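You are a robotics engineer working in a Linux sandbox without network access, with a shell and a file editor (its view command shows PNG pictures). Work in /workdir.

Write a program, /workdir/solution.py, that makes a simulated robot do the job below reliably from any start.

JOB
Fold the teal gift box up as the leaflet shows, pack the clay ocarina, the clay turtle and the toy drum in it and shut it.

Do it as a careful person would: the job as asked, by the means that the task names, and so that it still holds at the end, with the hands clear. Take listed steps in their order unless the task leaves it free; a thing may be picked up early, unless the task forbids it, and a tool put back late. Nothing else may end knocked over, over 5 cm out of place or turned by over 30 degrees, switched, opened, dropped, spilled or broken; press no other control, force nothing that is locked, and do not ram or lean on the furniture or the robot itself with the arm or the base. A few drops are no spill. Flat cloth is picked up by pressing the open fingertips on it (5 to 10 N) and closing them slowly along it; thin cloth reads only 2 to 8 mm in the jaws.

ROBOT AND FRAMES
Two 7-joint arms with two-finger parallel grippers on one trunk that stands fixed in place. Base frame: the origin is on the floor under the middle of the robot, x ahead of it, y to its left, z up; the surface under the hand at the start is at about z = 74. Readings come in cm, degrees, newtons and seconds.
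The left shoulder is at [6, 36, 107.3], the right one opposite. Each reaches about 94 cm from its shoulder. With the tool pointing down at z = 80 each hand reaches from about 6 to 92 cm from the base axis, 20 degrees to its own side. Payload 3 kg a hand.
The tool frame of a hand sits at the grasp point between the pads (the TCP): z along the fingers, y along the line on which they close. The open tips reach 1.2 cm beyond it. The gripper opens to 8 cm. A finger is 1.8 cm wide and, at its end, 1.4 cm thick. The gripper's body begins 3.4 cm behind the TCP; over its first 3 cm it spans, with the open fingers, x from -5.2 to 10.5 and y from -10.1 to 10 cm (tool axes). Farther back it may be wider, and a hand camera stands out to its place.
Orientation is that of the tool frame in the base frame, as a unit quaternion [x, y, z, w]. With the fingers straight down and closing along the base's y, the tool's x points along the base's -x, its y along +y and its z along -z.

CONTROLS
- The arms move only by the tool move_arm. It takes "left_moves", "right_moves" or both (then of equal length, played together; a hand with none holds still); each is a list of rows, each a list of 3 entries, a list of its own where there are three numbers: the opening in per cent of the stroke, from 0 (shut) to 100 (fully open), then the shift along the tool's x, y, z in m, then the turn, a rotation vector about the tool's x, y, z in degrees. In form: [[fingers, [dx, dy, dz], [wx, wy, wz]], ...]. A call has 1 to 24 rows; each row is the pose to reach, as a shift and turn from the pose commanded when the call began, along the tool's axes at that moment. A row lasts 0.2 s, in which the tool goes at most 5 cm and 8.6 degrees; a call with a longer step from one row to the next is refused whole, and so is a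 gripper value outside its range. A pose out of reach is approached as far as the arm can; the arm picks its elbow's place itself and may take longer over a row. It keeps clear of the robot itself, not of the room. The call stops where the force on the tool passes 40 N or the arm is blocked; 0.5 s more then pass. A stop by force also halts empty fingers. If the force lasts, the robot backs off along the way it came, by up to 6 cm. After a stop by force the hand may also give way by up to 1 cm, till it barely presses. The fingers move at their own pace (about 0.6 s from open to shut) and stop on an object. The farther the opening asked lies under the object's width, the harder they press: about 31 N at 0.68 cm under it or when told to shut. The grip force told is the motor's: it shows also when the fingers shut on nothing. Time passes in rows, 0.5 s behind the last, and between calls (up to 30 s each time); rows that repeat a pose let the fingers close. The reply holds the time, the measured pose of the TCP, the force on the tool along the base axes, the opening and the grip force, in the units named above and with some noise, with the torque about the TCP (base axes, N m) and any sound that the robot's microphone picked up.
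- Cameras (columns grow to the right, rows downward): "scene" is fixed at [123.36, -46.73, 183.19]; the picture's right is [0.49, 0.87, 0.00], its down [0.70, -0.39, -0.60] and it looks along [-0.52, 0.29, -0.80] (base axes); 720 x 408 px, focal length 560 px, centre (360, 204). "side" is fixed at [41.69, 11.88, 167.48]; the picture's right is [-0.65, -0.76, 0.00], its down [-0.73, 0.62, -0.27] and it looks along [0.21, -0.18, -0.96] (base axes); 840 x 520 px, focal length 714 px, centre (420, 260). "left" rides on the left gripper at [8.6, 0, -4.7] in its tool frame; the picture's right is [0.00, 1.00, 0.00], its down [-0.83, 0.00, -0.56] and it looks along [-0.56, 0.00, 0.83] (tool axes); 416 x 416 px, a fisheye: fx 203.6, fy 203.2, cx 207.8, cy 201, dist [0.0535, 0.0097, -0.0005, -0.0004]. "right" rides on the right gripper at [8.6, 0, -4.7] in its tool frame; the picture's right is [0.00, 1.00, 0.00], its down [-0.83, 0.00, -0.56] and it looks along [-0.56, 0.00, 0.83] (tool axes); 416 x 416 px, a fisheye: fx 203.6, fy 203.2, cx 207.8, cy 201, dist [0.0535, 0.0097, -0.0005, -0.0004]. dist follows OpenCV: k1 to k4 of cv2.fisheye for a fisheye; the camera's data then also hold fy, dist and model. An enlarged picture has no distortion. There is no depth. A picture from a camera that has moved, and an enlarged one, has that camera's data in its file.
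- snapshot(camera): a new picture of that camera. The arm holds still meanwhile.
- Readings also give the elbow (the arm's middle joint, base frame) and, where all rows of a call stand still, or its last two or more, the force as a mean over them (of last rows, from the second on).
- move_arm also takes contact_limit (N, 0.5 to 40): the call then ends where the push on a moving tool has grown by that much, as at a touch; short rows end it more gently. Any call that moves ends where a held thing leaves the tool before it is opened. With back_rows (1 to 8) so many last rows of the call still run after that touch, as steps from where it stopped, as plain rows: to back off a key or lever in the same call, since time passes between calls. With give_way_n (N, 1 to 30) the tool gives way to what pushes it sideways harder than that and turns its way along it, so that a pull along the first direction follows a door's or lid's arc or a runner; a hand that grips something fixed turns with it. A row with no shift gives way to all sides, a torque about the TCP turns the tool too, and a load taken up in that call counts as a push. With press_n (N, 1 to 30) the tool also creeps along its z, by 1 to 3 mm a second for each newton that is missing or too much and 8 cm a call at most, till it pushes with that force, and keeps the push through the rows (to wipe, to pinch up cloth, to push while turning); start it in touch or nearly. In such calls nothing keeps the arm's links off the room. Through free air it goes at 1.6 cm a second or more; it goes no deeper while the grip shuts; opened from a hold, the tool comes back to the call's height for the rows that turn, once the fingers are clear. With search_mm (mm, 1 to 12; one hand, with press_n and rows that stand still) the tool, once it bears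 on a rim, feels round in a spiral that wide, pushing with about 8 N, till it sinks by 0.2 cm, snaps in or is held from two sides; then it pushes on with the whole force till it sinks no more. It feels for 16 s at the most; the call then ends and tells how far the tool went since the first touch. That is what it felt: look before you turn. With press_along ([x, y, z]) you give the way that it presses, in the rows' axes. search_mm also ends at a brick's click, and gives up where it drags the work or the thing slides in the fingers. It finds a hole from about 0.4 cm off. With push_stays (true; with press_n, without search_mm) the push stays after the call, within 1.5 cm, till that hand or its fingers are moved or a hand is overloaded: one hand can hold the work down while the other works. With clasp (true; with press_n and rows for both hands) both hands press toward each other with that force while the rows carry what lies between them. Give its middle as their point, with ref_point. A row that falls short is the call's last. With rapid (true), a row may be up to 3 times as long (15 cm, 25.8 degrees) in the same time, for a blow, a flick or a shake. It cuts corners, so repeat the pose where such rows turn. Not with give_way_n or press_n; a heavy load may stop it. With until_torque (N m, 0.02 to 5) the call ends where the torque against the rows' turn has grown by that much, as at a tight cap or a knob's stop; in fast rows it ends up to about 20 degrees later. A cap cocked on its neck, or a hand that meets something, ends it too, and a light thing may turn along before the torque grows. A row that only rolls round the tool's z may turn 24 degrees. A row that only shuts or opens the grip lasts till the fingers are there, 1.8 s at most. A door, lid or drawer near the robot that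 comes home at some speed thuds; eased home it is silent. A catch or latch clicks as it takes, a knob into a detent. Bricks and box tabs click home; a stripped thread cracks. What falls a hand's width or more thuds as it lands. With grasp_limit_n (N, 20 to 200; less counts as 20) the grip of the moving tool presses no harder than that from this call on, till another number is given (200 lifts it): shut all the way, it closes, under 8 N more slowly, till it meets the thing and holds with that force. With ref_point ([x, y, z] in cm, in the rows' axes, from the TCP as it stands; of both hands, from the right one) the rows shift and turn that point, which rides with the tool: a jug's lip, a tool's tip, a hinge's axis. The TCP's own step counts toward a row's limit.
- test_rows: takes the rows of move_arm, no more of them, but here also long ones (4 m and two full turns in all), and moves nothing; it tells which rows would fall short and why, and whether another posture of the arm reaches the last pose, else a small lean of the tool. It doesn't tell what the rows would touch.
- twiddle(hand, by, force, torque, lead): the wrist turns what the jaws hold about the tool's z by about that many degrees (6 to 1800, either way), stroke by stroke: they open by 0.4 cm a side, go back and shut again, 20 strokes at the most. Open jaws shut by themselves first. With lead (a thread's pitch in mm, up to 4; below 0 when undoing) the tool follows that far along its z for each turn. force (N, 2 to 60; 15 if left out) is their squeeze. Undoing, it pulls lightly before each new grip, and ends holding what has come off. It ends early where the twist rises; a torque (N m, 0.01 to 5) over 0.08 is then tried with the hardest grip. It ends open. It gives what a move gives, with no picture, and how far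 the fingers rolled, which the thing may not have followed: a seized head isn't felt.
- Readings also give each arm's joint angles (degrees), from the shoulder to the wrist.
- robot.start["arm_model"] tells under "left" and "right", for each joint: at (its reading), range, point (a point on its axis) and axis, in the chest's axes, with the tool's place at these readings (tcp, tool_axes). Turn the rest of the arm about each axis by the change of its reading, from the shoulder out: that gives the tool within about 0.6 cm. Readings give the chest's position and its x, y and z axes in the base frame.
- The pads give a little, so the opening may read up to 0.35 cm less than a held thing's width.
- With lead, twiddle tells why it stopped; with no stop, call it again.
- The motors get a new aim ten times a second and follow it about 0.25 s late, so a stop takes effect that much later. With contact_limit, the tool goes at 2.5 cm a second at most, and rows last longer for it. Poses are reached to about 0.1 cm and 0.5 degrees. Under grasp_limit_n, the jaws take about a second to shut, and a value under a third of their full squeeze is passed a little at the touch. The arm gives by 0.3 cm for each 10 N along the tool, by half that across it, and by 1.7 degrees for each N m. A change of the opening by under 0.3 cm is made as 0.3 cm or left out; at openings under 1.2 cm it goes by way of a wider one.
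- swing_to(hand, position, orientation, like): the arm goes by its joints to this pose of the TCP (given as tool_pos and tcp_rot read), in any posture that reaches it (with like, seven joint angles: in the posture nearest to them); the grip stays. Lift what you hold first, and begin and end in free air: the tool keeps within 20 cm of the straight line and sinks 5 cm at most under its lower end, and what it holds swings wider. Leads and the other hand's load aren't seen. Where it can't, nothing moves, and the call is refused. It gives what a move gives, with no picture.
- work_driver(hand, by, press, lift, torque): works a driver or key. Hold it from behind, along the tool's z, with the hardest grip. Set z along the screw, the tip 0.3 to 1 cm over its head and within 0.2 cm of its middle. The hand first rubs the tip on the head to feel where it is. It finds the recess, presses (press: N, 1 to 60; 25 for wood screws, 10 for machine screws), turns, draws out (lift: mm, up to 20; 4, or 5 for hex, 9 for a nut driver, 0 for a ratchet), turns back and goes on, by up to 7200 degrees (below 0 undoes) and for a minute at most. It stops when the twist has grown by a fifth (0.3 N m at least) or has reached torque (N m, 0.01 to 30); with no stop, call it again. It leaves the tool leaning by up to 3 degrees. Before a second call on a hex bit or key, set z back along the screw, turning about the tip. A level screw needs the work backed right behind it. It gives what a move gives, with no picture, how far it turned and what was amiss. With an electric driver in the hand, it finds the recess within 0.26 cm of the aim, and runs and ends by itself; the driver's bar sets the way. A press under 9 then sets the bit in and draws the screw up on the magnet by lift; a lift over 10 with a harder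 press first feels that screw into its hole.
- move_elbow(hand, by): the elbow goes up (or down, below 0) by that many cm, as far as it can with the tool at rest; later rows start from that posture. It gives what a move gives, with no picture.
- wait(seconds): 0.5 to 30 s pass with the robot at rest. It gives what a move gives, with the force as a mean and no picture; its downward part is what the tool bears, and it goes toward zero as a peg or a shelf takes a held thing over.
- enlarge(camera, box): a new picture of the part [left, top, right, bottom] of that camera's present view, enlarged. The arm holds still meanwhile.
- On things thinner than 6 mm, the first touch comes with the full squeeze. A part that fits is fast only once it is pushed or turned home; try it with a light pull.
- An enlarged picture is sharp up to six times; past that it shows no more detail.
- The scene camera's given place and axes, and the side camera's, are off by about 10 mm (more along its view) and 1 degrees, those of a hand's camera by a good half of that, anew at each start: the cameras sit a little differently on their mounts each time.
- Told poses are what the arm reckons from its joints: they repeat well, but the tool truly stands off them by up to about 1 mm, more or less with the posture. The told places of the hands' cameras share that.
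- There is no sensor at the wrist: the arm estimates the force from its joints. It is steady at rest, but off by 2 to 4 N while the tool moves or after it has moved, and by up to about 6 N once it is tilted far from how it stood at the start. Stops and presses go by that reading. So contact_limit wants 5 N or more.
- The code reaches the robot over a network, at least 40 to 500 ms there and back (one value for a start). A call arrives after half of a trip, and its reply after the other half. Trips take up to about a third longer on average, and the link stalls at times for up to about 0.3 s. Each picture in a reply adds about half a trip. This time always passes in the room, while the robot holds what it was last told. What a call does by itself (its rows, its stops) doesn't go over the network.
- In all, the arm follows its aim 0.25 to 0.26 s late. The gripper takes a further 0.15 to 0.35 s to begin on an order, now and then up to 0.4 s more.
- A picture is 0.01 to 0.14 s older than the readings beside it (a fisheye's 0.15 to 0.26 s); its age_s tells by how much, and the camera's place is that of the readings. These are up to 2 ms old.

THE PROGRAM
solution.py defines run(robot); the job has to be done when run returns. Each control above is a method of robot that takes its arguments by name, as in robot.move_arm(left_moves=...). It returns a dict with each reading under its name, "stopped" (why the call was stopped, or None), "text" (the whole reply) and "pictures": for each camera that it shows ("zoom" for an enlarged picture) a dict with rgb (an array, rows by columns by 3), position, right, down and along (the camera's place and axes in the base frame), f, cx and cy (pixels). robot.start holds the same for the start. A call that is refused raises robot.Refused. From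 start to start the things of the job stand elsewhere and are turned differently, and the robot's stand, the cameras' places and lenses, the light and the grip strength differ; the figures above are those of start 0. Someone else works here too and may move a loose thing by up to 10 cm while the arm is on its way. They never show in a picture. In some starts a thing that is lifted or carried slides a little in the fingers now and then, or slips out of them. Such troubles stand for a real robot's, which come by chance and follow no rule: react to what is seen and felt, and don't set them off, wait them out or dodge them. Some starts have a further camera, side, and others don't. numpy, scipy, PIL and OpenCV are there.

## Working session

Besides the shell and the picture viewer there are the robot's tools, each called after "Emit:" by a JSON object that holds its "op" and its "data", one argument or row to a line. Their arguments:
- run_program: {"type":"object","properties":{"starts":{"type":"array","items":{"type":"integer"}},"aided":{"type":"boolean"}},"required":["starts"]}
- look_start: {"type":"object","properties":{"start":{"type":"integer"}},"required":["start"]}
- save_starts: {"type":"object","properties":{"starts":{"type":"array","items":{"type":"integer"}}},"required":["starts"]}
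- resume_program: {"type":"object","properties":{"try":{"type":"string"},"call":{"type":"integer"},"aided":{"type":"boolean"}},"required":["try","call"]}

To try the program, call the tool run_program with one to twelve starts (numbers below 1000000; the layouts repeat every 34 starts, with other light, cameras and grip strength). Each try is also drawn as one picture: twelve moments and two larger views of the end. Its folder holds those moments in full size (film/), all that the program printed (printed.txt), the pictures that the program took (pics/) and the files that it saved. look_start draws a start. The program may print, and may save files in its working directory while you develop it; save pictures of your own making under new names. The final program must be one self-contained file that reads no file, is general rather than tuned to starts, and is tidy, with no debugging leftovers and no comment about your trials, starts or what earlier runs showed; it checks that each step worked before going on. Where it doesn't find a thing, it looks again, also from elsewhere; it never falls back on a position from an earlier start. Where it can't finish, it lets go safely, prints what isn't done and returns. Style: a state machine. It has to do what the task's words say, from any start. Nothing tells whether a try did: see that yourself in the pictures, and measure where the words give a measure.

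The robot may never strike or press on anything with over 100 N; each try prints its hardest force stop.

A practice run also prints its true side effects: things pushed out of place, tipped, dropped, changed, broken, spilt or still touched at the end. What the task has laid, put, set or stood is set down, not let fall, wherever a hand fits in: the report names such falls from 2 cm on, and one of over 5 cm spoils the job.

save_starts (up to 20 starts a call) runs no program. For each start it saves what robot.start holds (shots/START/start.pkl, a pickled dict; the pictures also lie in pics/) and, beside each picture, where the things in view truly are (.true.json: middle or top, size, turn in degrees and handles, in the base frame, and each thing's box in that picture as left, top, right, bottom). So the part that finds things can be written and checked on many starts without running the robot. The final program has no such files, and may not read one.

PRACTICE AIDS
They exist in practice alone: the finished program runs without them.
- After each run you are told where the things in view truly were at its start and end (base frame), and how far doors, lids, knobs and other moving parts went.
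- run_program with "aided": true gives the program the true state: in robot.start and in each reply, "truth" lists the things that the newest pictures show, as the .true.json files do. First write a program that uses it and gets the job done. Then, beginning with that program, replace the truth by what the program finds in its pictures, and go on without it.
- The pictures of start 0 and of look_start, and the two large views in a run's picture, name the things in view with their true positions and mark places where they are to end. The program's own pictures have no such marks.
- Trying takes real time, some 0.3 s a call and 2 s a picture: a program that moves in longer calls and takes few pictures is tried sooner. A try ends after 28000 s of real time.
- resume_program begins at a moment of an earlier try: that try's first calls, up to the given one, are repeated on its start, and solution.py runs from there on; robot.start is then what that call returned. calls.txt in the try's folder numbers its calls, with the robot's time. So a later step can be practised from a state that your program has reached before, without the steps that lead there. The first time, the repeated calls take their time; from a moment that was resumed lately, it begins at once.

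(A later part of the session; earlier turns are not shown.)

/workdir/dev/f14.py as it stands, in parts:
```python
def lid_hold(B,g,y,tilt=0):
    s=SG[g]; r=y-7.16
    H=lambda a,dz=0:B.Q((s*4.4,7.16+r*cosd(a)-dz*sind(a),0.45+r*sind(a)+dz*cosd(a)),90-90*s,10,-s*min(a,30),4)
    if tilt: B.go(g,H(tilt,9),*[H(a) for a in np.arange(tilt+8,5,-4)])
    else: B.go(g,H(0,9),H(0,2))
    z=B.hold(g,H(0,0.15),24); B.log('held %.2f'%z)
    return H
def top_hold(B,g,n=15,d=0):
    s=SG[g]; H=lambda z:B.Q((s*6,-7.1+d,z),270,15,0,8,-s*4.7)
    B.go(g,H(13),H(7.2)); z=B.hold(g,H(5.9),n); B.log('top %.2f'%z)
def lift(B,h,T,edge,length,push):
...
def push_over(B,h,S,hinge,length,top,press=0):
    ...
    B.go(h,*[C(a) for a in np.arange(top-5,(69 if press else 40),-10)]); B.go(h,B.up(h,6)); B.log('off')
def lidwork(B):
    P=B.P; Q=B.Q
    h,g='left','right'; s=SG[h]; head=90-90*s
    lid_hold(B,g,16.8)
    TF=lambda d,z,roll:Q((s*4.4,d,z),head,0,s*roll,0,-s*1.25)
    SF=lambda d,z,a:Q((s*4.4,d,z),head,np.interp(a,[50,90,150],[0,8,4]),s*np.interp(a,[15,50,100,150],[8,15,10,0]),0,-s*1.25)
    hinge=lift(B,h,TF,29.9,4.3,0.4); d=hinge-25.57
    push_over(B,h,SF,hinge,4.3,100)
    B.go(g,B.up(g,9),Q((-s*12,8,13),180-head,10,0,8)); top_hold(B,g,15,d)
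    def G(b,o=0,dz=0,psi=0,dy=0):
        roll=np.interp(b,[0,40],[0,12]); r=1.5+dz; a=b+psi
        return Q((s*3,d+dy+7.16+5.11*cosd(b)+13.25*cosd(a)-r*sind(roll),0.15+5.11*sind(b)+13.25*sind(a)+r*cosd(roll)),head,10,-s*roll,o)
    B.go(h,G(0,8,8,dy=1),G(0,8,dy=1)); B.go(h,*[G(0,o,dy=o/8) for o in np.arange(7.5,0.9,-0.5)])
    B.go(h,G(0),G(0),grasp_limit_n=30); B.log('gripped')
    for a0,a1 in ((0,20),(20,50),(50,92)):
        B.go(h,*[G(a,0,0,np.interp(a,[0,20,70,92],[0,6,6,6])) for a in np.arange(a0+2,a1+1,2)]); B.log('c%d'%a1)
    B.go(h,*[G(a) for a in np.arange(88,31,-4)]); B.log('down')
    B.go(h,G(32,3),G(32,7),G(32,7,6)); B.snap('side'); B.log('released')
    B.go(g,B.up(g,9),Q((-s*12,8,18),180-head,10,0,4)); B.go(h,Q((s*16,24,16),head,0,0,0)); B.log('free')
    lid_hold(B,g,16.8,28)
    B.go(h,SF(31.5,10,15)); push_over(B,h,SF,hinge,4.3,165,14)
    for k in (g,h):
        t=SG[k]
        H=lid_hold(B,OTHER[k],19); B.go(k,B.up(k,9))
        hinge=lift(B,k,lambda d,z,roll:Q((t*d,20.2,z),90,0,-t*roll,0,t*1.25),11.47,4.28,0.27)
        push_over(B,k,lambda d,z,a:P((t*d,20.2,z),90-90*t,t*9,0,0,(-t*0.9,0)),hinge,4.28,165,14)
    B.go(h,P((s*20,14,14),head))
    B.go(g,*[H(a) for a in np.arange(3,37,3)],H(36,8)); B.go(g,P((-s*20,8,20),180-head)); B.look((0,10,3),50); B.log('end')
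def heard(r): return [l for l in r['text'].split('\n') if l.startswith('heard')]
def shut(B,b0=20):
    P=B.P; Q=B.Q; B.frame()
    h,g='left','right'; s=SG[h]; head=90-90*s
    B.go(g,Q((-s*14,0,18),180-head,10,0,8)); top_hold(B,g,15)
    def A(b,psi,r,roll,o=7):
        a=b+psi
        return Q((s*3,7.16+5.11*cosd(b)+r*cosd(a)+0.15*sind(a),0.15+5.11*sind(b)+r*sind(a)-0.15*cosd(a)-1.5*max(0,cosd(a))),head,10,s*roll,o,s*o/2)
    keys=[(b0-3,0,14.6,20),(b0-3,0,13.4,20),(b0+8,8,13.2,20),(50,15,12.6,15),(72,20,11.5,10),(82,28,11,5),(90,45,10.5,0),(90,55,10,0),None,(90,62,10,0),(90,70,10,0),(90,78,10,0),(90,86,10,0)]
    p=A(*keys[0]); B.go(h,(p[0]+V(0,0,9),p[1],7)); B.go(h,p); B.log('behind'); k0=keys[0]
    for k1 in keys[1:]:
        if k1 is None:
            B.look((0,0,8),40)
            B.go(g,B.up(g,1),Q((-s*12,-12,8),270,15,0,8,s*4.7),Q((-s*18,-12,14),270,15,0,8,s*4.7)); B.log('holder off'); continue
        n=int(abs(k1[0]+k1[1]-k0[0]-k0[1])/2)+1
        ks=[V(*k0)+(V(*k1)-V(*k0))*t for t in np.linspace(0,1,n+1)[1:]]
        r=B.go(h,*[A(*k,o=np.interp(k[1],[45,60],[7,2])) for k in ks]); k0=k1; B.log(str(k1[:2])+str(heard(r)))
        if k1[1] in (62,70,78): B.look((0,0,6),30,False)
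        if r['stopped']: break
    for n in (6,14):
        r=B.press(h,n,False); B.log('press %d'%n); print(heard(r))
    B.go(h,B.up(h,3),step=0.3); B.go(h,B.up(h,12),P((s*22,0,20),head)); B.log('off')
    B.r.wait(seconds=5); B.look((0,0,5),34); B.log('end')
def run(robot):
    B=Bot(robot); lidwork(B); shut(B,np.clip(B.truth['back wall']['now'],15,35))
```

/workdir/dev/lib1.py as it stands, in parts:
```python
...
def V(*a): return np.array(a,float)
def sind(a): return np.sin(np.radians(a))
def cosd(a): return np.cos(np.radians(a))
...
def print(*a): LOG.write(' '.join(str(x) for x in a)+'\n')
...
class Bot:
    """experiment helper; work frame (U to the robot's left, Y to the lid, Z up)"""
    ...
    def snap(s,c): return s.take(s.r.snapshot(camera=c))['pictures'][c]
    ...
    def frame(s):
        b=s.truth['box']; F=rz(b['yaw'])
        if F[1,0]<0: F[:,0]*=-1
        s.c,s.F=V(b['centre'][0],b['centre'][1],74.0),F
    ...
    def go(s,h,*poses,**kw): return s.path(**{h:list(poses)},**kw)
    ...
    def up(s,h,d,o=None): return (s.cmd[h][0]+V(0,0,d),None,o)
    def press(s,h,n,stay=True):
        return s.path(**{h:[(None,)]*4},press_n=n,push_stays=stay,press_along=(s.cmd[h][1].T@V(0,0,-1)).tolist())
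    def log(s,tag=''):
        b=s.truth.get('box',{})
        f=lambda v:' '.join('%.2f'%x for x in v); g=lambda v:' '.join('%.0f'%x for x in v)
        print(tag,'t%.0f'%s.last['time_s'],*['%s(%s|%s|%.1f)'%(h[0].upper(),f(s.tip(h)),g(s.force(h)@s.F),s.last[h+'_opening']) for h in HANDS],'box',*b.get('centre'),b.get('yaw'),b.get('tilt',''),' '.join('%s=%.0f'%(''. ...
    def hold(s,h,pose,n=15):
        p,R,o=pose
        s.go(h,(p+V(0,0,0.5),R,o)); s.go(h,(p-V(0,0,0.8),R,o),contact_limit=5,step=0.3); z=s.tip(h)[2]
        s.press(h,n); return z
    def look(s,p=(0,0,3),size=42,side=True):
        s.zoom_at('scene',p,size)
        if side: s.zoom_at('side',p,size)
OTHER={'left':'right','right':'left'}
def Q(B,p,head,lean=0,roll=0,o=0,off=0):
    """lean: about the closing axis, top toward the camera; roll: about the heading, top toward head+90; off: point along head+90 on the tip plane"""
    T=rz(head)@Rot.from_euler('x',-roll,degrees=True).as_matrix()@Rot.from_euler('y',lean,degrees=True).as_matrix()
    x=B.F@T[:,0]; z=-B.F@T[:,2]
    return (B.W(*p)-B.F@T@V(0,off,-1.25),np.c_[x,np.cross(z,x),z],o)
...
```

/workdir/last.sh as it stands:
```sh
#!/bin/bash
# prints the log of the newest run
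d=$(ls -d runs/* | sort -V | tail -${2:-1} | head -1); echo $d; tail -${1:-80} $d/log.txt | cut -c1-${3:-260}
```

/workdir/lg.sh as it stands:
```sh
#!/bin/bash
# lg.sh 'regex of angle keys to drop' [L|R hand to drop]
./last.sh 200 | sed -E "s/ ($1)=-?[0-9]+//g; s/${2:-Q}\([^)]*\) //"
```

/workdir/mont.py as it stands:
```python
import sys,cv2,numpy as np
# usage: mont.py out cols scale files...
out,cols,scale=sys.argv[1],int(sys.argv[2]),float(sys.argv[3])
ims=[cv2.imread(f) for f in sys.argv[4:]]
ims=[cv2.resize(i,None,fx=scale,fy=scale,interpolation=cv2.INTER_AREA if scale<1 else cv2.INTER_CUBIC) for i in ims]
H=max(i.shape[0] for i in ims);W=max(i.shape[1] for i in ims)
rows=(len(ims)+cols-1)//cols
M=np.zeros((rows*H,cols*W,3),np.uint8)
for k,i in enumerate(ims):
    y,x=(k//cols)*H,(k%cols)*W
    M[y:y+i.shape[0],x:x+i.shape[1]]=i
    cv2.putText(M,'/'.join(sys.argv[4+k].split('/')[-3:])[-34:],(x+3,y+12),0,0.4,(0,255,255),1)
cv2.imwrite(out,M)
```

```bash
cd /workdir; ./lg.sh 'lfe|rfe|fw|iw|wt|ls|rs' | cut -c1-200; ls runs/029_start2/pics
```

```text
runs/029_start2
held 0.42 t297 L(17.92 8.02 14.03|-2 -0 0|0.0) R(-4.39 16.82 0.37|-2 4 24|4.0) box 56.3 -3.8 74.2 91.0 0 lbe=83 rbe=83 rlw=1
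edge t303 L(4.46 31.13 0.11|-2 -0 -1|0.0) R(-4.37 16.79 0.37|-2 4 25|4.0) box 56.3 -3.8 74.2 91.0 0 lbe=83 rbe=83 rlw=1
push 7.8 t304 L(4.39 31.06 0.09|0 7 3|0.0) R(-4.38 16.77 0.40|-2 4 25|4.0) box 56.3 -3.8 74.2 91.0 0 lbe=83 rbe=83 rlw=1
lifted t308 L(4.41 29.69 2.74|-0 6 1|0.0) R(-4.38 16.68 0.39|-1 2 25|4.0) box 56.5 -3.9 74.2 90.0 0 lbe=83 lf=43 rbe=83 rlw=1
let go t309 L(4.34 32.15 1.99|-2 -2 -1|0.0) R(-4.38 16.68 0.39|-1 2 24|4.0) box 56.5 -3.9 74.2 90.0 0 lbe=83 lf=17 rbe=83 rlw=1
c60 t313 L(4.34 28.73 2.54|-3 4 1|0.0) R(-4.37 16.67 0.39|-0 1 24|4.0) box 56.5 -3.9 74.2 90.0 0 lbe=83 lf=58 rbe=83 rlw=1
c100 t315 L(4.35 26.49 3.01|-3 1 0|0.0) R(-4.37 16.66 0.39|-1 2 24|4.0) box 56.5 -3.9 74.2 90.0 0 lbe=83 lf=95 rbe=83 rlw=1
off t318 L(4.40 29.40 7.85|-2 -1 -1|0.0) R(-4.37 16.66 0.39|-2 1 24|4.0) box 56.5 -3.9 74.2 90.0 0 lbe=83 lf=47 rbe=83 rlw=1
top 5.39 t328 L(4.38 29.38 7.83|-2 -1 0|0.0) R(-10.62 -7.23 5.29|-1 1 14|8.0) box 56.4 -3.9 74.3 90.0 1 lbe=83 lf=47 rlw=1
gripped t334 L(2.92 25.36 1.73|-4 -2 0|0.3) R(-10.58 -7.20 5.28|1 1 14|8.0) box 56.5 -3.9 74.2 90.0 0 lbe=83 l=1 lf=89 rlw=1
c20 t337 L(2.98 23.72 9.24|-2 1 -1|0.3) R(-10.56 -7.33 5.25|-0 -1 16|8.0) box 56.4 -3.8 74.4 90.0 2 lbe=83 l=12 lf=70 rlw=1
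c50 t341 L(2.94 17.53 16.43|-0 2 -1|0.3) R(-10.55 -7.34 5.25|1 -2 15|8.0) box 56.5 -3.8 74.4 90.0 2 lbe=83 l=28 lf=42 rlw=1
c92 t345 L(2.88 4.79 19.80|-7 2 -1|0.3) R(-10.53 -7.27 5.24|1 0 16|8.0) box 56.5 -3.7 74.3 90.0 1 lbe=88 l=28 lf=-1 rlw=1
down t349 L(2.95 22.42 11.30|-2 -1 0|0.3) R(-10.50 -7.28 5.24|0 1 16|8.0) box 56.5 -3.8 74.3 90.0 1 lbe=83 l=12 lf=65 rlw=1
released t351 L(3.02 21.45 17.27|-1 0 -1|7.0) R(-10.50 -7.24 5.24|1 -0 13|8.0) box 56.5 -3.8 74.2 90.0 0 lbe=83 l=12 lf=30 rlw=1
free t356 L(16.09 23.91 15.95|-3 1 -1|0.0) R(-11.93 8.11 17.20|-0 -0 0|4.0) box 56.4 -3.8 74.1 90.0 0 bw=24 lbe=83 l=11 lf=30 rbe=83 rlw=1
held 0.47 t364 L(15.99 23.94 15.97|-2 0 -1|0.0) R(-4.52 16.71 0.40|-4 2 22|4.0) box 55.5 -3.9 77.7 90.0 28 bw=26 lbe=82 l=2 lf=30 rbe=83 rlw=1
c60 t370 L(4.38 28.61 2.50|-2 1 -1|0.0) R(-4.51 16.71 0.40|-4 2 25|4.0) box 55.6 -3.9 77.6 90.0 28 bw=26 lbe=82 l=2 lf=61 rbe=83 rlw=1
c165 t374 L(4.31 23.91 1.15|-3 1 3|0.0) R(-4.51 16.70 0.40|-4 2 25|4.0) box 55.6 -3.9 77.6 90.0 28 bw=26 lbe=82 l=1 lf=163 rbe=83 rlw=1
press t376 L(4.36 23.84 0.57|-3 1 11|0.0) R(-4.50 16.70 0.40|-4 2 25|4.0) box 55.6 -3.9 77.6 90.0 28 bw=26 lbe=82 l=1 lf=172 rbe=83 rlw=1
off t382 L(4.44 28.15 8.48|-2 -1 0|0.0) R(-4.50 16.70 0.40|-5 2 25|4.0) box 55.6 -3.9 77.6 90.0 27 bw=26 lbe=82 l=1 lf=97 rbe=83 rlw=1
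held 0.43 t387 L(4.43 18.97 0.37|2 6 24|3.9) R(-4.50 16.70 0.40|-3 1 24|4.0) box 55.6 -3.9 77.6 90.0 27 bw=26 lbe=82 l=1 lf=97 rbe=83 rlw=1
edge t395 L(4.42 18.96 0.37|2 6 24|3.9) R(-12.59 20.20 0.06|-0 -1 1|0.0) box 55.6 -3.9 77.6 90.0 27 bw=26 lbe=82 l=1 lf=97 rbe=83 rlw=1
push 7.7 t396 L(4.42 18.96 0.37|2 6 25|3.9) R(-12.54 20.20 0.03|-7 -0 4|0.0) box 55.6 -3.9 77.6 90.0 27 bw=26 lbe=82 l=1 lf=97 rbe=83 rlw=1
lifted t400 L(4.42 18.96 0.37|2 6 24|3.9) R(-11.29 20.18 2.79|-6 -2 0|0.0) box 55.6 -3.9 77.6 90.0 27 bw=26 lbe=82 llw=44 l=1 lf=97 rbe=83 rlw=1
let go t401 L(4.42 18.96 0.37|2 5 24|3.9) R(-13.53 20.18 1.97|1 0 0|0.0) box 55.6 -3.9 77.6 90.0 27 bw=26 lbe=82 llw=18 l=1 lf=97 rbe=83 rlw=1
c60 t407 L(4.42 18.95 0.37|2 5 24|3.9) R(-10.01 20.21 2.67|-6 -1 3|0.0) box 55.6 -3.9 77.6 90.0 27 bw=26 lbe=82 llw=59 l=1 lf=97 rbe=83 rlw=1
c165 t412 L(4.42 18.95 0.37|2 6 24|3.9) R(-5.07 20.21 1.08|1 -1 5|0.0) box 55.6 -3.9 77.6 90.0 27 bw=26 lbe=82 llw=161 l=1 lf=97 rbe=83 rlw=1
press t414 L(4.42 18.95 0.37|1 5 24|3.9) R(-5.04 20.19 0.57|4 -1 8|0.0) box 55.6 -3.9 77.6 90.0 27 bw=26 lbe=82 llw=171 l=1 lf=97 rbe=83 rlw=1
off t419 L(4.41 18.95 0.37|3 6 25|3.9) R(-9.33 20.25 8.68|0 -1 -0|0.0) box 55.6 -3.9 77.6 90.0 27 bw=26 lbe=82 llw=96 l=1 lf=97 rbe=83 rlw=1
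held 0.43 t424 L(4.41 18.94 0.37|2 5 24|3.9) R(-4.46 18.97 0.38|-4 1 24|4.0) box 55.6 -3.9 77.6 90.0 27 bw=26 lbe=82 llw=96 l=1 lf=97 rbe=83 rlw=1
edge t432 L(12.99 20.14 0.10|0 -0 -1|0.0) R(-4.45 18.97 0.38|-4 1 24|4.0) box 55.6 -3.9 77.6 90.0 27 bw=26 lbe=82 llw=96 l=1 lf=97 rbe=83 rlw=1
push 6.3 t433 L(12.95 20.15 0.09|5 -2 -0|0.0) R(-4.45 18.97 0.38|-4 1 25|4.0) box 55.6 -3.9 77.6 90.0 27 bw=26 lbe=82 llw=96 l=1 lf=97 rbe=83 rlw=1
lifted t436 L(11.63 20.23 2.84|5 -0 2|0.0) R(-4.46 18.97 0.38|-4 1 23|4.0) box 55.6 -3.9 77.6 90.0 27 bw=26 lbe=82 llw=96 l=1 lf=97 rbe=83 rlw=46
let go t438 L(13.88 20.20 1.98|-2 1 0|0.0) R(-4.46 18.97 0.38|-4 1 26|4.0) box 55.6 -3.9 77.6 90.0 27 bw=26 lbe=82 llw=96 l=1 lf=97 rbe=83 rlw=18
c60 t444 L(10.38 20.26 2.72|4 -0 4|0.0) R(-4.46 18.97 0.38|-4 1 24|4.0) box 55.6 -3.9 77.6 90.0 27 bw=26 lbe=82 llw=96 l=1 lf=97 rbe=83 rlw=60
c165 t449 L(5.54 20.16 1.07|-1 -0 4|0.0) R(-4.46 18.97 0.38|-4 1 24|4.0) box 55.6 -3.9 77.6 90.0 27 bw=26 lbe=82 llw=96 l=1 lf=97 rbe=83 rlw=161
press t450 L(5.44 20.17 0.55|-2 3 12|0.0) R(-4.45 18.97 0.38|-3 0 24|4.0) box 55.6 -3.9 77.6 90.0 27 bw=26 lbe=82 llw=96 l=1 lf=97 rbe=83 rlw=172
off t456 L(9.81 20.25 8.55|-1 2 1|0.0) R(-4.45 18.96 0.38|-4 1 24|4.0) box 55.6 -3.9 77.6 90.0 27 bw=26 lbe=82 llw=96 l=1 lf=97 rbe=83 rlw=97
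end t463 L(20.01 13.95 14.00|-1 -1 0|0.0) R(-19.98 8.00 19.96|1 1 -0|0.0) box 56.7 -3.7 74.1 91.0 0 bw=22 lbe=82 llw=96 l=6 lf=97 rbe=83 rlw=97
top 5.37 t472 L(19.93 14.40 14.03|-1 0 -2|0.0) R(-10.61 -7.20 5.24|-0 2 14|8.0) box 56.7 -3.7 74.2 91.0 1 bw=22 lbe=82 lf=97 rbe=83 rlw=97
behind t476 L(3.07 22.42 6.45|-2 0 -1|7.0) R(-10.62 -7.24 5.21|-0 2 14|8.0) box 56.7 -3.7 74.3 91.0 1 bw=20 lbe=82 llw=96 l=6 lf=105 rlw=97
(np.float64(19.3), 0)[] t477 L(3.02 21.32 6.01|-2 0 0|7.0) R(-10.61 -7.23 5.21|-1 2 15|8.0) box 56.7 -3.7 74.2 91.0 1 bw=20 llw=96 l=7 lf=116 rbe=83 rlw=97
(np.float64(30.3), 8)[] t480 L(3.00 18.67 10.84|-2 -0 -0|7.0) R(-10.61 -7.27 5.21|-1 1 14|8.0) box 56.7 -3.6 74.3 91.0 1 bw=27 llw=96 l=9 lf=98 rbe=83 rlw=97
(50, 15)[] t483 L(3.01 12.49 15.78|-2 2 -0|7.0) R(-10.60 -7.30 5.21|-1 -0 14|8.0) box 56.8 -3.6 74.3 91.0 1 bw=48 llw=96 l=15 lf=98 rbe=86 rlw=97
(72, 20)[] t487 L(3.05 5.04 17.10|-2 1 0|7.0) R(-10.60 -7.32 5.21|1 -1 14|8.0) box 56.8 -3.6 74.3 90.0 2 bw=70 llw=96 l=21 lf=98 rbe=88 rlw=97
(82, 28)[] t489 L(3.11 0.67 15.89|-0 1 0|7.0) R(-10.59 -7.31 5.21|1 0 15|8.0) box 56.8 -3.6 74.3 90.0 1 bw=86 llw=96 l=21 lf=98 rbe=89 rlw=97
(90, 45)[] t493 L(3.10 -3.71 12.81|-3 1 0|7.0) R(-10.55 -7.31 5.22|0 -0 14|8.0) box 56.8 -3.5 74.3 90.0 1 llw=96 l=44 lf=98 rbe=90 rlw=97
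(90, 55)[] t494 L(3.09 -2.84 11.15|-2 -2 2|3.7) R(-10.57 -7.24 5.21|-0 2 16|8.0) box 56.9 -3.5 74.1 89.0 0 llw=96 l=58 lf=106 rbe=89 rlw=97
holder off t497 L(3.12 -2.88 11.10|-1 -1 1|3.7) R(-22.75 -11.87 13.14|0 -0 -0|8.0) box 56.8 -3.5 74.1 89.0 0 bw=88 llw=96 l=57 lf=106 rbe=90 rlw=97
(90, 62)[] t498 L(3.09 -2.63 10.52|0 1 11|3.0) R(-22.79 -11.84 13.17|-0 -0 -0|8.0) box 57.0 -3.5 74.1 89.0 0 bw=84 llw=96 l=64 lf=129 rbe=89 rlw=97
(90, 70)[] t500 L(3.06 -3.38 9.36|-3 -1 12|3.1) R(-22.78 -11.84 13.17|-0 -0 -0|8.0) box 57.0 -3.5 74.2 89.0 0 bw=85 llw=96 l=72 lf=130 rbe=89 rlw=97
(90, 78)[] t502 L(3.09 -3.75 7.96|-3 -1 11|3.3) R(-22.80 -11.85 13.16|-0 -0 -0|8.0) box 56.9 -3.5 74.7 89.0 4 bw=87 llw=95 l=82 lf=129 rbe=89 rlw=96
(90, 86)[] t503 L(3.08 -3.80 6.06|-2 -0 1|2.0) R(-22.79 -11.86 13.15|-0 -0 -0|8.0) box 55.6 -3.6 74.1 91.0 0 bw=87 llw=95 l=90 lf=98 rbe=89 rlw=96
press 6 t505 L(3.05 -3.86 5.60|-1 1 4|2.0) R(-22.79 -11.86 13.15|-0 -0 -0|8.0) box 55.6 -3.6 74.2 91.0 0 bw=88 llw=95 l=92 lf=97 rbe=90 rlw=96
[]
press 14 t506 L(3.05 -3.94 5.50|1 1 13|1.9) R(-22.78 -11.84 13.17|-0 -0 -0|8.0) box 55.6 -3.6 74.2 91.0 0 bw=88 llw=95 l=92 lf=97 rbe=90 rlw=96
[]
off t511 L(21.95 0.05 20.02|-3 1 -0|0.0) R(-22.74 -11.86 13.15|-0 1 -0|8.0) box 55.9 -3.5 74.2 90.0 0 llw=95 l=52 lf=97 rbe=86 rlw=96
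end t511 L(21.95 0.05 20.02|-3 1 -0|0.0) R(-22.74 -11.86 13.15|-0 1 -0|8.0) box 55.9 -3.5 74.2 90.0 0 l=52 lf=97 rbe=86 rlw=96
227_zoom.json
227_zoom.png
228_scene.json
228_scene.png
259_side.json
259_side.png
316_zoom.json
316_zoom.png
317_side.json
317_side.png
318_zoom.json
318_zoom.png
334_zoom.json
334_zoom.png
335_zoom.json
335_zoom.png
338_zoom.json
338_zoom.png
341_zoom.json
341_zoom.png
343_zoom.json
343_zoom.png
350_zoom.json
350_zoom.png
351_zoom.json
351_zoom.png
```

```bash
cd /workdir && P=runs/029_start2/pics; python mont.py v/a.png 2 1 $P/334_zoom.png $P/338_zoom.png $P/343_zoom.png $P/350_zoom.png; tail -25 runs/029_start2/calls.txt | cut -c1-200; grep -c . runs/029_start2/printed.txt; tail -5 runs/029_start2/printed.txt | cut -c1-3000
```

```text
276 475.8 s move_arm
277 477.4 s move_arm
278 480.0 s move_arm
279 483.4 s move_arm
280 486.8 s move_arm
281 489.4 s move_arm
282 492.6 s move_arm
283 494.4 s move_arm
284 494.6 s enlarge
285 494.7 s enlarge
286 496.6 s move_arm
287 498.0 s move_arm
288 498.1 s enlarge
289 499.8 s move_arm
290 499.9 s enlarge
291 501.5 s move_arm
292 501.6 s enlarge
293 503.3 s move_arm
294 504.7 s move_arm
295 506.1 s move_arm
296 508.7 s move_arm
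297 511.1 s move_arm
298 516.8 s wait
299 516.9 s enlarge
300 517.1 s enlarge
0
```

View /workdir/v/a.png

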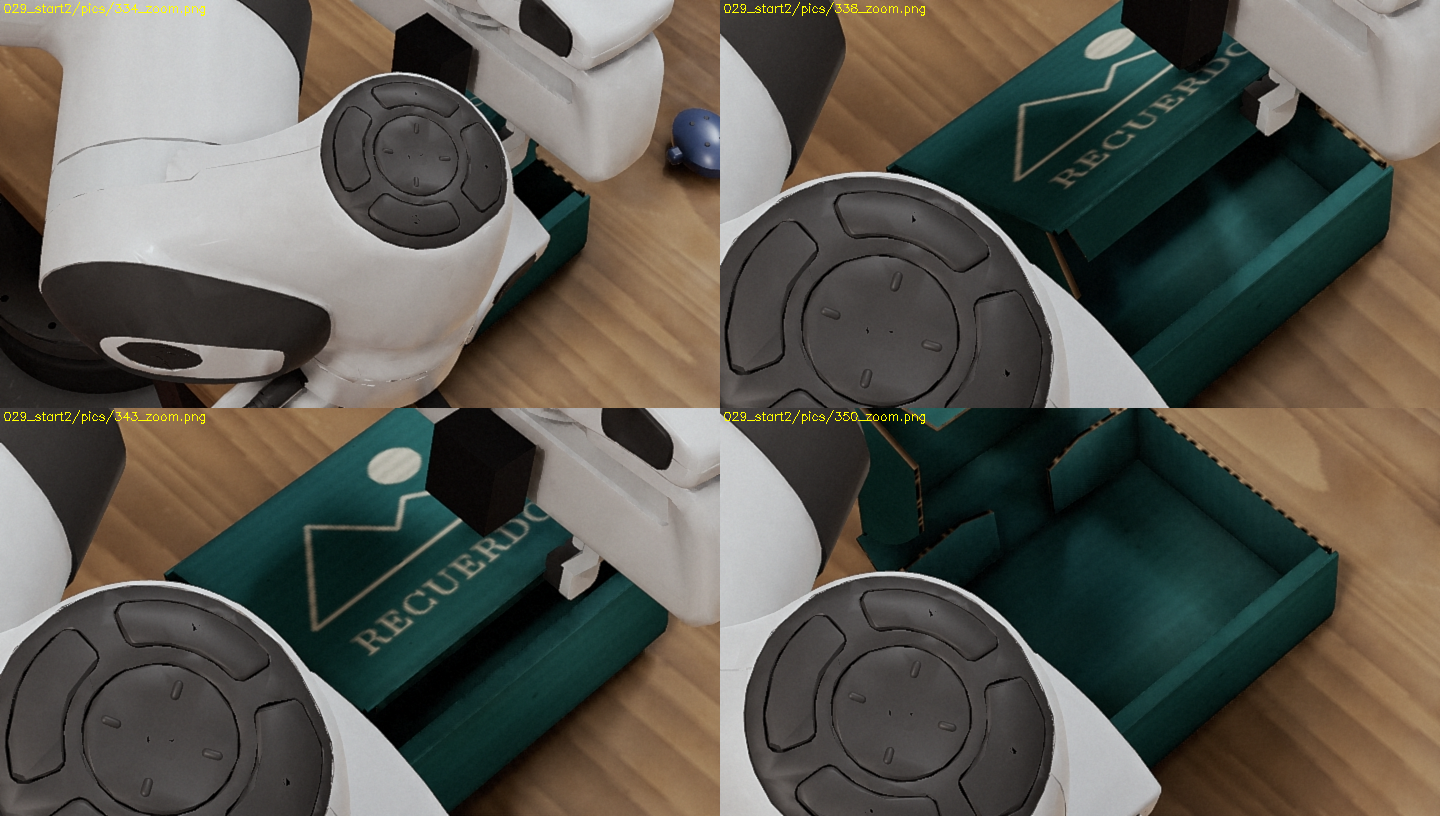

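```bash
cd /workdir
awk '$2>350 && $2<366' runs/029_start2/calls.txt
python - <<'E'
s=open('dev/f14.py').read()
head=s[:s.index('def lidwork')]
new='''
def heard(r): return [l for l in r['text'].split('\\n') if l.startswith('heard')]
def wings(B):
    P=B.P; Q=B.Q
    h,g='left','right'; s=SG[h]; head=90-90*s
    SF=lambda d,z,a:Q((s*4.4,d,z),head,np.interp(a,[50,90,150],[0,8,4]),s*np.interp(a,[15,50,100,150],[8,15,10,0]),0,-s*1.25)
    lid_hold(B,g,16.8,28)
    B.go(h,SF(31.5,10,15)); push_over(B,h,SF,25.4,4.3,100)
    for k in (g,h):
        t=SG[k]
        H=lid_hold(B,OTHER[k],19); B.go(k,B.up(k,9))
        hinge=lift(B,k,lambda d,z,roll:Q((t*d,20.2,z),90,0,-t*roll,0,t*1.25),11.47,4.28,0.27)
        push_over(B,k,lambda d,z,a:P((t*d,20.2,z),90-90*t,t*9,0,0,(-t*0.9,0)),hinge,4.28,165,14)
    B.go(h,P((s*20,14,14),head))
    B.go(g,*[H(a) for a in np.arange(3,37,3)],H(36,8)); B.go(g,P((-s*20,8,20),180-head)); B.look((0,10,3),50); B.log('end')
def shut(B):
    P=B.P; Q=B.Q; B.look((0,10,3),50); B.frame()
    b0,l0,t0=[B.truth[n]['now'] for n in ('back wall','lid','lid flap')]; print(b0,l0,t0)
    h,g='left','right'; s=SG[h]; head=90-90*s
    B.go(g,Q((-s*14,0,18),180-head,10,0,8)); top_hold(B,g,15)
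    o=6; w=1.25; d0=3.3
    def A(b,l,t,dy=0,dz=0):
        a=b+l+t; roll=np.interp(a,[90,170,250],[15,0,-10]); past=a>180-roll; d=d0-w*past
        y=7.16+5.11*cosd(b)+13.3*cosd(b+l)+d*cosd(a)+0.15*sind(a); z=0.15+5.11*sind(b)+13.3*sind(b+l)+d*sind(a)-0.15*cosd(a)
        return Q((s*3,y+dy,z+dz),head,8,s*roll,o,s*(o/2+w*past))
    def run_keys(*keys):
        for k0,k1 in zip(keys,keys[1:]):
            n=int(max(abs(k1[0]+k1[1]-k0[0]-k0[1])/2.5,abs(k1[2]-k0[2])/4))+1
            r=B.go(h,*[A(*(V(*k0)+(V(*k1)-V(*k0))*t)) for t in np.linspace(0,1,n+1)[1:]]); B.snap('side'); B.log(str(V(*k1))+str(heard(r)))
    B.go(h,A(b0,l0,t0,1.5,6)); B.go(h,A(b0,l0,t0,1.5),A(b0,l0,t0)); B.log('behind')
    run_keys((b0,l0,t0),(b0+6,l0+3,t0+10),(48,15,62),(70,21,64),(86,24,64),(89,32,63))
    B.look((0,0,10),44,False)
    B.go(g,B.up(g,1),Q((-s*14,-9,9),270,15,0,8,s*4.7)); B.log('holder off')
    run_keys((89,32,63),(89,45,62),(88,62,58))
    K=lambda y,z,u=-1:Q((s*u,y,z),90,3,0,0)
    B.go(g,Q((-s*24,0,14),180-head,0,0,0),K(12,12,-18),K(10.5,4.4,-1)); B.go(g,K(8.45,4.4)); B.log('backstop')
    run_keys((88,62,58),(88,65,80),(88,68,102),(88,74,102),(88,80,102))
    B.look((0,0,6),30,False)
    B.go(h,A(88,80,102,-1.2,0.2),A(88,80,102,-1.5,4)); B.snap('side'); B.log('flap free')
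    T=lambda z:Q((s*2,-4.6,z),head,8,0,0)
    B.go(h,T(11)); B.go(h,T(6.2),step=0.5); B.log('down')
    r=B.press(h,10,False); B.log('press'+str(heard(r)))
    B.go(h,B.up(h,1),step=0.3); B.go(h,B.up(h,12),P((s*22,0,20),head)); B.snap('side'); B.log('off')
    B.go(g,K(10,4.4),K(12,16,-20)); B.r.wait(seconds=20); B.look((0,0,5),30); B.log('end')
def run(robot):
    B=Bot(robot); wings(B); shut(B)
'''
open('dev/f15.py','w').write(head+new)
E
cat dev/lib1.py dev/f15.py > solution.py
```

```text
214 351.1 s move_arm
215 351.1 s snapshot
216 355.0 s move_arm
217 356.4 s move_arm
218 359.6 s move_arm
219 360.6 s move_arm
220 362.2 s move_arm
221 363.6 s move_arm
222 365.2 s move_arm
```

Emit:
{"op": "resume_program", "data": {
  "try": "029_start2",
  "call": 217,
  "aided": true
}}

```text
start 2: the program ran to its end; ended at 539 s after 100 calls; force stops 0; side effects: none; picture: runs/030_start2/film.png
truly, at the start (base frame, cm): teal gift box middle [59.5, -3.9, 74.1], turned 91.0 degrees; clay ocarina middle [64.4, 14.5, 75.1], turned -19.0 degrees; teal gift box inside top [59.3, -3.9, 74.3], turned 91.0 degrees; clay turtle middle [65.9, 21.5, 75.1], turned 170.0 degrees; toy drum middle [43.8, 14.4, 75.1], turned 152.0 degrees; leaflet middle [59.8, 38.0, 87.3], turned 5.0 degrees; teal gift box left back ear middle [50.0, -14.4, 74.1], turned to 0.0 degrees (shut 90.0, open 0.0); teal gift box left side middle [59.7, -14.1, 74.1], turned to -0.0 degrees (shut 90.0, open 0.0); teal gift box back wall middle [49.7, -4.2, 74.1], turned to -0.0 degrees (shut 90.0, open 0.0); teal gift box left lid wing middle [40.5, -13.5, 74.1], turned to 0.0 degrees (shut 90.0, open 0.0); teal gift box lid middle [40.5, -4.4, 74.1], turned to 0.0 degrees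 (shut 90.0, open 0.0); teal gift box left front ear middle [69.5, -13.9, 74.1], turned to -0.0 degrees (shut 90.0, open 0.0); teal gift box right back ear middle [49.5, 6.0, 74.1], turned to 0.0 degrees (shut 90.0, open 0.0); teal gift box front wall middle [69.2, -3.7, 74.1], turned to -0.0 degrees (shut 90.0, open 0.0); teal gift box lid flap middle [31.8, -4.6, 74.1], turned to 0.0 degrees (shut 90.0, open 0.0); teal gift box right lid wing middle [40.0, 4.7, 74.1], turned to 0.0 degrees (shut 90.0, open 0.0)
truly, at the end (base frame, cm): teal gift box middle [58.9, -4.2, 74.2], turned 94.0 degrees; clay ocarina middle [64.4, 14.5, 75.1], turned -19.0 degrees; teal gift box inside top [58.8, -4.2, 74.3], turned 94.0 degrees; clay turtle middle [65.9, 21.5, 75.1], turned 170.0 degrees; toy drum middle [43.8, 14.4, 75.1], turned 152.0 degrees; teal gift box left lid wing middle [50.5, -11.8, 85.1], turned to 97.0 degrees (shut 90.0, open 0.0); teal gift box lid flap middle [49.4, -4.9, 92.5], turned to 56.7 degrees (shut 90.0, open 0.0); teal gift box lid middle [48.1, -5.0, 84.7], turned to 37.6 degrees (shut 90.0, open 0.0); teal gift box right lid wing middle [49.4, 2.1, 85.1], turned to 97.1 degrees (shut 90.0, open 0.0); teal gift box left back ear middle [52.3, -9.6, 76.7], turned to 86.3 degrees (shut 90.0, open 0.0); leaflet middle [59.8, 38.0, 87.3], turned 5.0 degrees; teal gift box left side middle [59.5, -11.9, 76.7], turned to 89.1 degrees (shut 90.0, open 0.0); teal gift box right side middle [58.4, 3.5, 76.7], turned to 89.1 degrees (shut 90.0, open 0.0); teal gift box back wall middle [50.1, -4.9, 76.1], turned to 49.0 degrees (shut 90.0, open 0.0); teal gift box right back ear middle [51.6, 0.1, 76.7], turned to 86.3 degrees (shut 90.0, open 0.0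); teal gift box wall top middle [65.8, -3.7, 79.3], turned to 87.6 degrees (shut 90.0, open 0.0)
truly, parts that move: teal gift box left back ear turns from 90 (shut) to 0 (open) degrees: 0 at the start, 0 to 90 on the way, 86.3 at the end; teal gift box left side turns from 90 (shut) to 0 (open) degrees: -0 at the start, -0 to 89.2 on the way, 89.1 at the end; teal gift box back wall turns from 90 (shut) to 0 (open) degrees: -0 at the start, -1 to 90.5 on the way, 49 at the end; teal gift box left lid wing turns from 90 (shut) to 0 (open) degrees: 0 at the start, 0 to 172 on the way, 97 at the end; teal gift box lid turns from 90 (shut) to 0 (open) degrees: 0 at the start, -0.1 to 72.2 on the way, 37.6 at the end; teal gift box left front ear turns from 90 (shut) to 0 (open) degrees: -0 at the start, -0 to 89.6 on the way, 89.6 at the end; teal gift box right back ear turns from 90 (shut) to 0 (open) degrees: 0 at the start, 0 to 90 on the way, 86.3 at the end; teal gift box front wall turns from 90 (shut) to 0 (open) degrees: -0 at the start, -0 to 89.7 on the way, 89.4 at the end
```

```bash
cd /workdir; ./lg.sh 'lfe|rfe|fw|iw|wt|ls|rs' | cut -c1-200 | tail -34; ls runs/030_start2/pics | grep png | tr '\n' ' '
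```

```text
off t412 L(4.34 19.07 0.38|3 6 22|4.0) R(-9.57 20.24 8.68|1 -1 -1|0.0) box 55.6 -3.9 77.5 90.0 27 bw=26 lbe=82 llw=97 l=1 lf=51 rbe=83 rlw=1
held 0.46 t418 L(4.34 19.06 0.38|3 5 23|4.0) R(-4.43 19.00 0.41|-4 2 24|4.0) box 55.6 -3.9 77.5 90.0 27 bw=26 lbe=82 llw=97 l=1 lf=51 rbe=83 rlw=1
edge t426 L(12.78 20.18 0.02|-0 -1 -1|0.0) R(-4.42 19.01 0.41|-4 2 22|4.0) box 55.6 -3.9 77.5 90.0 27 bw=26 lbe=82 llw=97 l=1 lf=51 rbe=83 rlw=1
push 6.7 t427 L(12.74 20.19 0.07|5 -2 -1|0.0) R(-4.42 19.00 0.41|-4 2 23|4.0) box 55.6 -3.9 77.5 90.0 27 bw=26 lbe=82 llw=97 l=1 lf=51 rbe=83 rlw=2
lifted t431 L(11.37 20.23 2.79|3 0 -1|0.0) R(-4.42 19.01 0.41|-4 2 24|4.0) box 55.6 -3.9 77.5 90.0 27 bw=26 lbe=82 llw=97 l=1 lf=51 rbe=83 rlw=47
let go t433 L(13.70 20.27 1.98|-2 1 -1|0.0) R(-4.42 19.00 0.41|-5 2 26|4.0) box 55.6 -3.9 77.5 90.0 27 bw=26 lbe=82 llw=97 l=1 lf=51 rbe=83 rlw=20
c60 t439 L(9.96 20.29 2.72|3 1 1|0.0) R(-4.42 19.00 0.41|-4 2 22|4.0) box 55.6 -3.9 77.5 90.0 27 bw=26 lbe=82 llw=97 l=1 lf=51 rbe=83 rlw=63
c165 t444 L(5.16 20.22 1.08|-1 -3 4|0.0) R(-4.42 18.99 0.41|-4 2 25|4.0) box 55.6 -3.9 77.5 90.0 27 bw=26 lbe=82 llw=97 l=1 lf=51 rbe=83 rlw=162
press t446 L(5.05 20.21 0.54|-4 0 12|0.0) R(-4.42 18.99 0.41|-4 2 26|4.0) box 55.6 -3.9 77.5 90.0 27 bw=26 lbe=82 llw=97 l=1 lf=51 rbe=83 rlw=172
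off t451 L(9.49 20.28 8.57|-2 0 -1|0.0) R(-4.41 19.00 0.41|-5 3 27|4.0) box 55.6 -3.9 77.5 90.0 27 bw=26 lbe=82 llw=97 l=1 lf=51 rbe=83 rlw=97
end t458 L(19.94 13.98 14.00|-1 -1 0|0.0) R(-20.02 8.03 20.02|1 -0 -2|0.0) box 56.8 -3.6 74.1 91.0 0 bw=23 lbe=82 llw=97 l=6 lf=50 rbe=83 rlw=97
22.6 5.5 50.5
top 5.31 t468 L(20.06 14.03 14.01|-2 -1 0|0.0) R(-10.66 -7.22 5.22|-4 0 15|8.0) box 56.8 -3.6 74.3 91.0 1 bw=23 lbe=82 l=6 rbe=83 rlw=97
behind t471 L(3.07 21.45 12.35|-2 -0 1|6.0) R(-10.64 -7.20 5.21|-3 -0 15|8.0) box 56.8 -3.6 74.2 91.0 1 bw=23 lbe=82 llw=97 l=6 lf=50 rlw=97
[28.6  8.5 60.5][] t474 L(3.05 19.00 14.58|-3 1 0|6.0) R(-10.63 -7.21 5.21|-4 -0 15|8.0) box 56.8 -3.6 74.2 91.0 1 bw=26 lbe=82 llw=97 l=13 lf=55 rlw=97
[48. 15. 62.][] t476 L(3.04 11.85 18.97|-1 0 1|6.0) R(-10.62 -7.21 5.21|-3 0 15|8.0) box 56.8 -3.5 74.2 91.0 0 lbe=86 llw=97 l=17 lf=60 rbe=86 rlw=97
[70. 21. 64.][] t480 L(2.96 2.72 19.83|-2 -0 0|6.0) R(-10.61 -7.20 5.21|-4 1 16|8.0) box 56.8 -3.5 74.2 91.0 0 lbe=88 llw=97 l=24 lf=65 rbe=88 rlw=97
[86. 24. 64.][] t482 L(2.97 -3.39 18.15|-2 -0 1|6.0) R(-10.61 -7.21 5.21|-3 0 16|8.0) box 56.8 -3.5 74.2 91.0 0 lbe=89 llw=97 l=26 lf=69 rlw=97
[89. 32. 63.][] t484 L(2.99 -5.95 16.41|-1 0 2|6.0) R(-10.61 -7.17 5.22|-3 1 15|8.0) box 56.8 -3.5 74.1 91.0 0 lbe=90 llw=97 l=30 lf=73 rlw=97
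holder off t486 L(2.98 -5.94 16.40|-2 0 2|6.0) R(-18.72 -8.78 8.39|0 0 1|8.0) box 56.8 -3.5 74.1 91.0 0 bw=90 llw=97 l=30 lf=73 rbe=90 rlw=97
[89. 45. 62.][] t487 L(2.98 -8.31 13.99|-2 -0 1|6.0) R(-18.70 -8.83 8.36|-0 0 0|8.0) box 56.5 -3.6 74.1 91.0 0 bw=90 llw=97 l=44 lf=68 rbe=90 rlw=97
[88. 62. 58.][] t490 L(3.11 -10.39 10.52|-1 0 0|6.0) R(-18.69 -8.83 8.35|-0 -0 0|8.0) box 56.2 -3.5 74.1 91.0 0 bw=90 llw=97 l=60 lf=61 rbe=90 rlw=97
backstop t499 L(3.05 -10.36 10.62|-1 -0 -0|6.0) R(-1.02 8.39 4.32|1 3 -1|0.0) box 56.6 -3.7 74.1 93.0 0 bw=90 lbe=90 llw=97 l=54 lf=78 rbe=90 rlw=97
[88. 65. 80.][] t501 L(3.02 -10.17 9.07|-2 -2 -0|6.0) R(-1.01 8.39 4.36|1 3 -1|0.0) box 56.6 -3.8 74.1 93.0 0 bw=90 lbe=90 llw=97 l=57 lf=88 rbe=90 rlw=97
[ 88.  68. 102.][] t503 L(3.05 -9.66 7.82|-1 -2 2|6.0) R(-1.02 8.39 4.36|1 3 -1|0.0) box 56.6 -3.8 74.1 94.0 0 bw=90 lbe=90 llw=97 l=60 lf=100 rbe=90 rlw=97
[ 88.  74. 102.][] t504 L(3.05 -9.94 6.48|-0 -2 1|6.0) R(-1.01 8.39 4.36|1 3 0|0.0) box 56.6 -3.8 74.1 94.0 0 bw=90 lbe=90 llw=97 l=66 lf=100 rbe=90 rlw=97
[ 88.  80. 102.][] t506 L(3.04 -10.07 5.11|-0 -3 1|6.0) R(-1.01 8.39 4.36|1 3 -0|0.0) box 56.6 -3.8 74.1 94.0 0 bw=90 lbe=90 llw=97 l=72 lf=100 rbe=90 rlw=97
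flap free t507 L(3.01 -11.52 9.05|-2 -1 -1|6.0) R(-1.01 8.35 4.36|1 -0 -1|0.0) box 57.0 -3.8 74.1 94.0 0 bw=86 lbe=89 llw=97 l=62 lf=69 rbe=89 rlw=97
  TEXT ['left hand out of reach, approached as far as the arm can: row 2 (row 2: the arm would meet the other arm; short by 3.5 cm and 5.0 degrees)']
  TEXT ['left hand out of reach, approached as far as the arm can: row 1 (row 1: the arm would meet the other arm; short by 0.4 cm and 0.0 degrees)']
down t509 L(2.53 -7.93 10.02|-1 0 -0|0.0) R(-1.01 8.36 4.36|1 0 -0|0.0) box 57.6 -4.0 74.1 93.0 0 bw=79 lbe=89 llw=97 l=54 lf=58 rbe=89 rlw=97
press[] t510 L(2.52 -7.96 9.88|-2 -1 1|0.0) R(-1.01 8.40 4.34|1 1 -1|0.0) box 57.7 -4.0 74.1 93.0 0 bw=77 lbe=89 llw=97 l=56 lf=58 rbe=89 rlw=97
off t515 L(21.91 0.14 19.96|-1 0 -2|0.0) R(-1.04 8.34 4.41|3 -0 -0|0.0) box 58.7 -4.0 74.2 93.0 0 bw=73 lbe=88 llw=97 l=50 lf=57 rbe=88 rlw=97
end t518 L(21.89 0.13 19.95|-2 0 -0|0.0) R(-19.92 11.96 15.88|2 -0 0|0.0) box 58.9 -4.2 74.2 94.0 0 bw=49 lbe=86 llw=97 l=38 lf=57 rbe=86 rlw=97
263_scene.png 315_zoom.png 316_side.png 317_zoom.png 318_zoom.png 319_zoom.png 329_side.png 331_side.png 333_side.png 335_side.png 337_side.png 338_zoom.png 341_side.png 343_side.png 349_side.png 351_side.png 353_side.png 355_side.png 356_zoom.png 358_side.png 364_side.png 368_zoom.png 369_zoom.png 
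```

```bash
cd /workdir
awk '$2>455 && $2<470' runs/030_start2/calls.txt
cat > dev/f16.py <<'E'
def top_hold(B,g,n=15,d=0):
    s=SG[g]; H=lambda z:B.Q((s*6,-6.9+d,z),270,22,0,8,-s*4.7)
    B.go(g,H(13),H(7.2)); z=B.hold(g,H(5.9),n); B.log('top %.2f'%z)
def heard(r): return [l for l in r['text'].split('\n') if l.startswith('heard')]
def D(a): return V(cosd(a),sind(a))
def shut(B):
    P=B.P; Q=B.Q; B.look((0,10,3),50); B.frame()
    b0,l0,t0=[B.truth[n]['now'] for n in ('back wall','lid','lid flap')]; print(b0,l0,t0)
    h,g='left','right'; s=SG[h]; head=90-90*s
    B.go(g,Q((-s*14,0,18),180-head,10,0,8)); top_hold(B,g,15)
    corner=lambda b,l:V(7.16,0.15)+5.11*D(b)+13.3*D(b+l)
    on_flap=lambda b,l,t,d:corner(b,l)+d*D(b+l+t)+0.15*D(b+l+t-90)
    on_lid=lambda b,l,e:corner(b,l)-e*D(b+l)+0.15*D(b+l-90)
    def A(b,l,t,roll,o,dy=0,dz=0):
        past=b+l+t>180-roll; y,z=on_flap(b,l,t,3.4-1.25*past)
        return Q((s*3,y+dy,z+dz),head,8,s*roll,o,-s*(o/2+1.25*(not past)))
    def T(b,l,roll,o,e=2.6): return Q((s*3,*on_lid(b,l,e)),head,8,s*roll,o,s*o/2)
    def G(b,l,t,d=2.4,e=2.6):
        v=on_flap(b,l,t,d)-on_lid(b,l,e); return T(b,l,np.degrees(np.arctan2(v[1],-v[0])),np.linalg.norm(v),e)
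    def keys(fn,*ks):
        for k0,k1 in zip(ks,ks[1:]):
            n=int(max(abs(k1[0]+k1[1]-k0[0]-k0[1])/2.5,abs(k1[2]-k0[2])/5))+1
            r=B.go(h,*[fn(*(V(*k0)+(V(*k1)-V(*k0))*t)) for t in np.linspace(0,1,n+1)[1:]]); B.snap('side'); B.log(str(V(*k1))+str(heard(r)))
    k=(b0,l0,t0,10,2)
    B.go(h,A(*k,1.5,6)); B.go(h,A(*k,1.5),A(*k)); B.log('behind')
    keys(A,k,(b0+6,l0+5,t0+8,12,2),(48,16,60,15,4),(70,22,62,22,6),(88,30,62,32,5.6))
    B.go(h,T(90,38,38,5.0),step=0.6); B.snap('side'); B.log('reset'); B.look((0,0,10),44,False)
    keys(G,(90,38,45),(90,38,62),(90,38,82),(90,38,103)); B.look((0,0,10),44,False)
    B.go(g,B.up(g,1),Q((-s*14,-9,9),270,22,0,8,s*4.7),Q((-s*24,-4,14),270,0,0,8)); B.log('holder off')
    keys(G,(90,38,103),(89,55,103),(88,68,103),(88,77,103)); B.look((0,0,6),30,False)
    keys(T,(88,77,-36,3.4),(88,79,-20,5),(88,86,-5,5.5),(88,91,0,5.5))
    r=B.press(h,10,False); B.log('press'+str(heard(r)))
    B.go(h,B.up(h,1),step=0.3); B.go(h,B.up(h,12),P((s*22,0,20),head)); B.snap('side'); B.log('off')
    B.r.wait(seconds=30); B.look((0,0,5),30); B.log('end')
def run(robot):
    B=Bot(robot); shut(B)
E
cat dev/lib1.py dev/f16.py > solution.py
```

```text
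264 456.5 s move_arm
265 458.1 s move_arm
266 458.2 s enlarge
267 458.4 s snapshot
268 458.5 s enlarge
269 458.7 s enlarge
270 458.8 s enlarge
271 460.2 s move_arm
272 463.8 s move_arm
273 464.6 s move_arm
274 466.2 s move_arm
275 467.6 s move_arm
```

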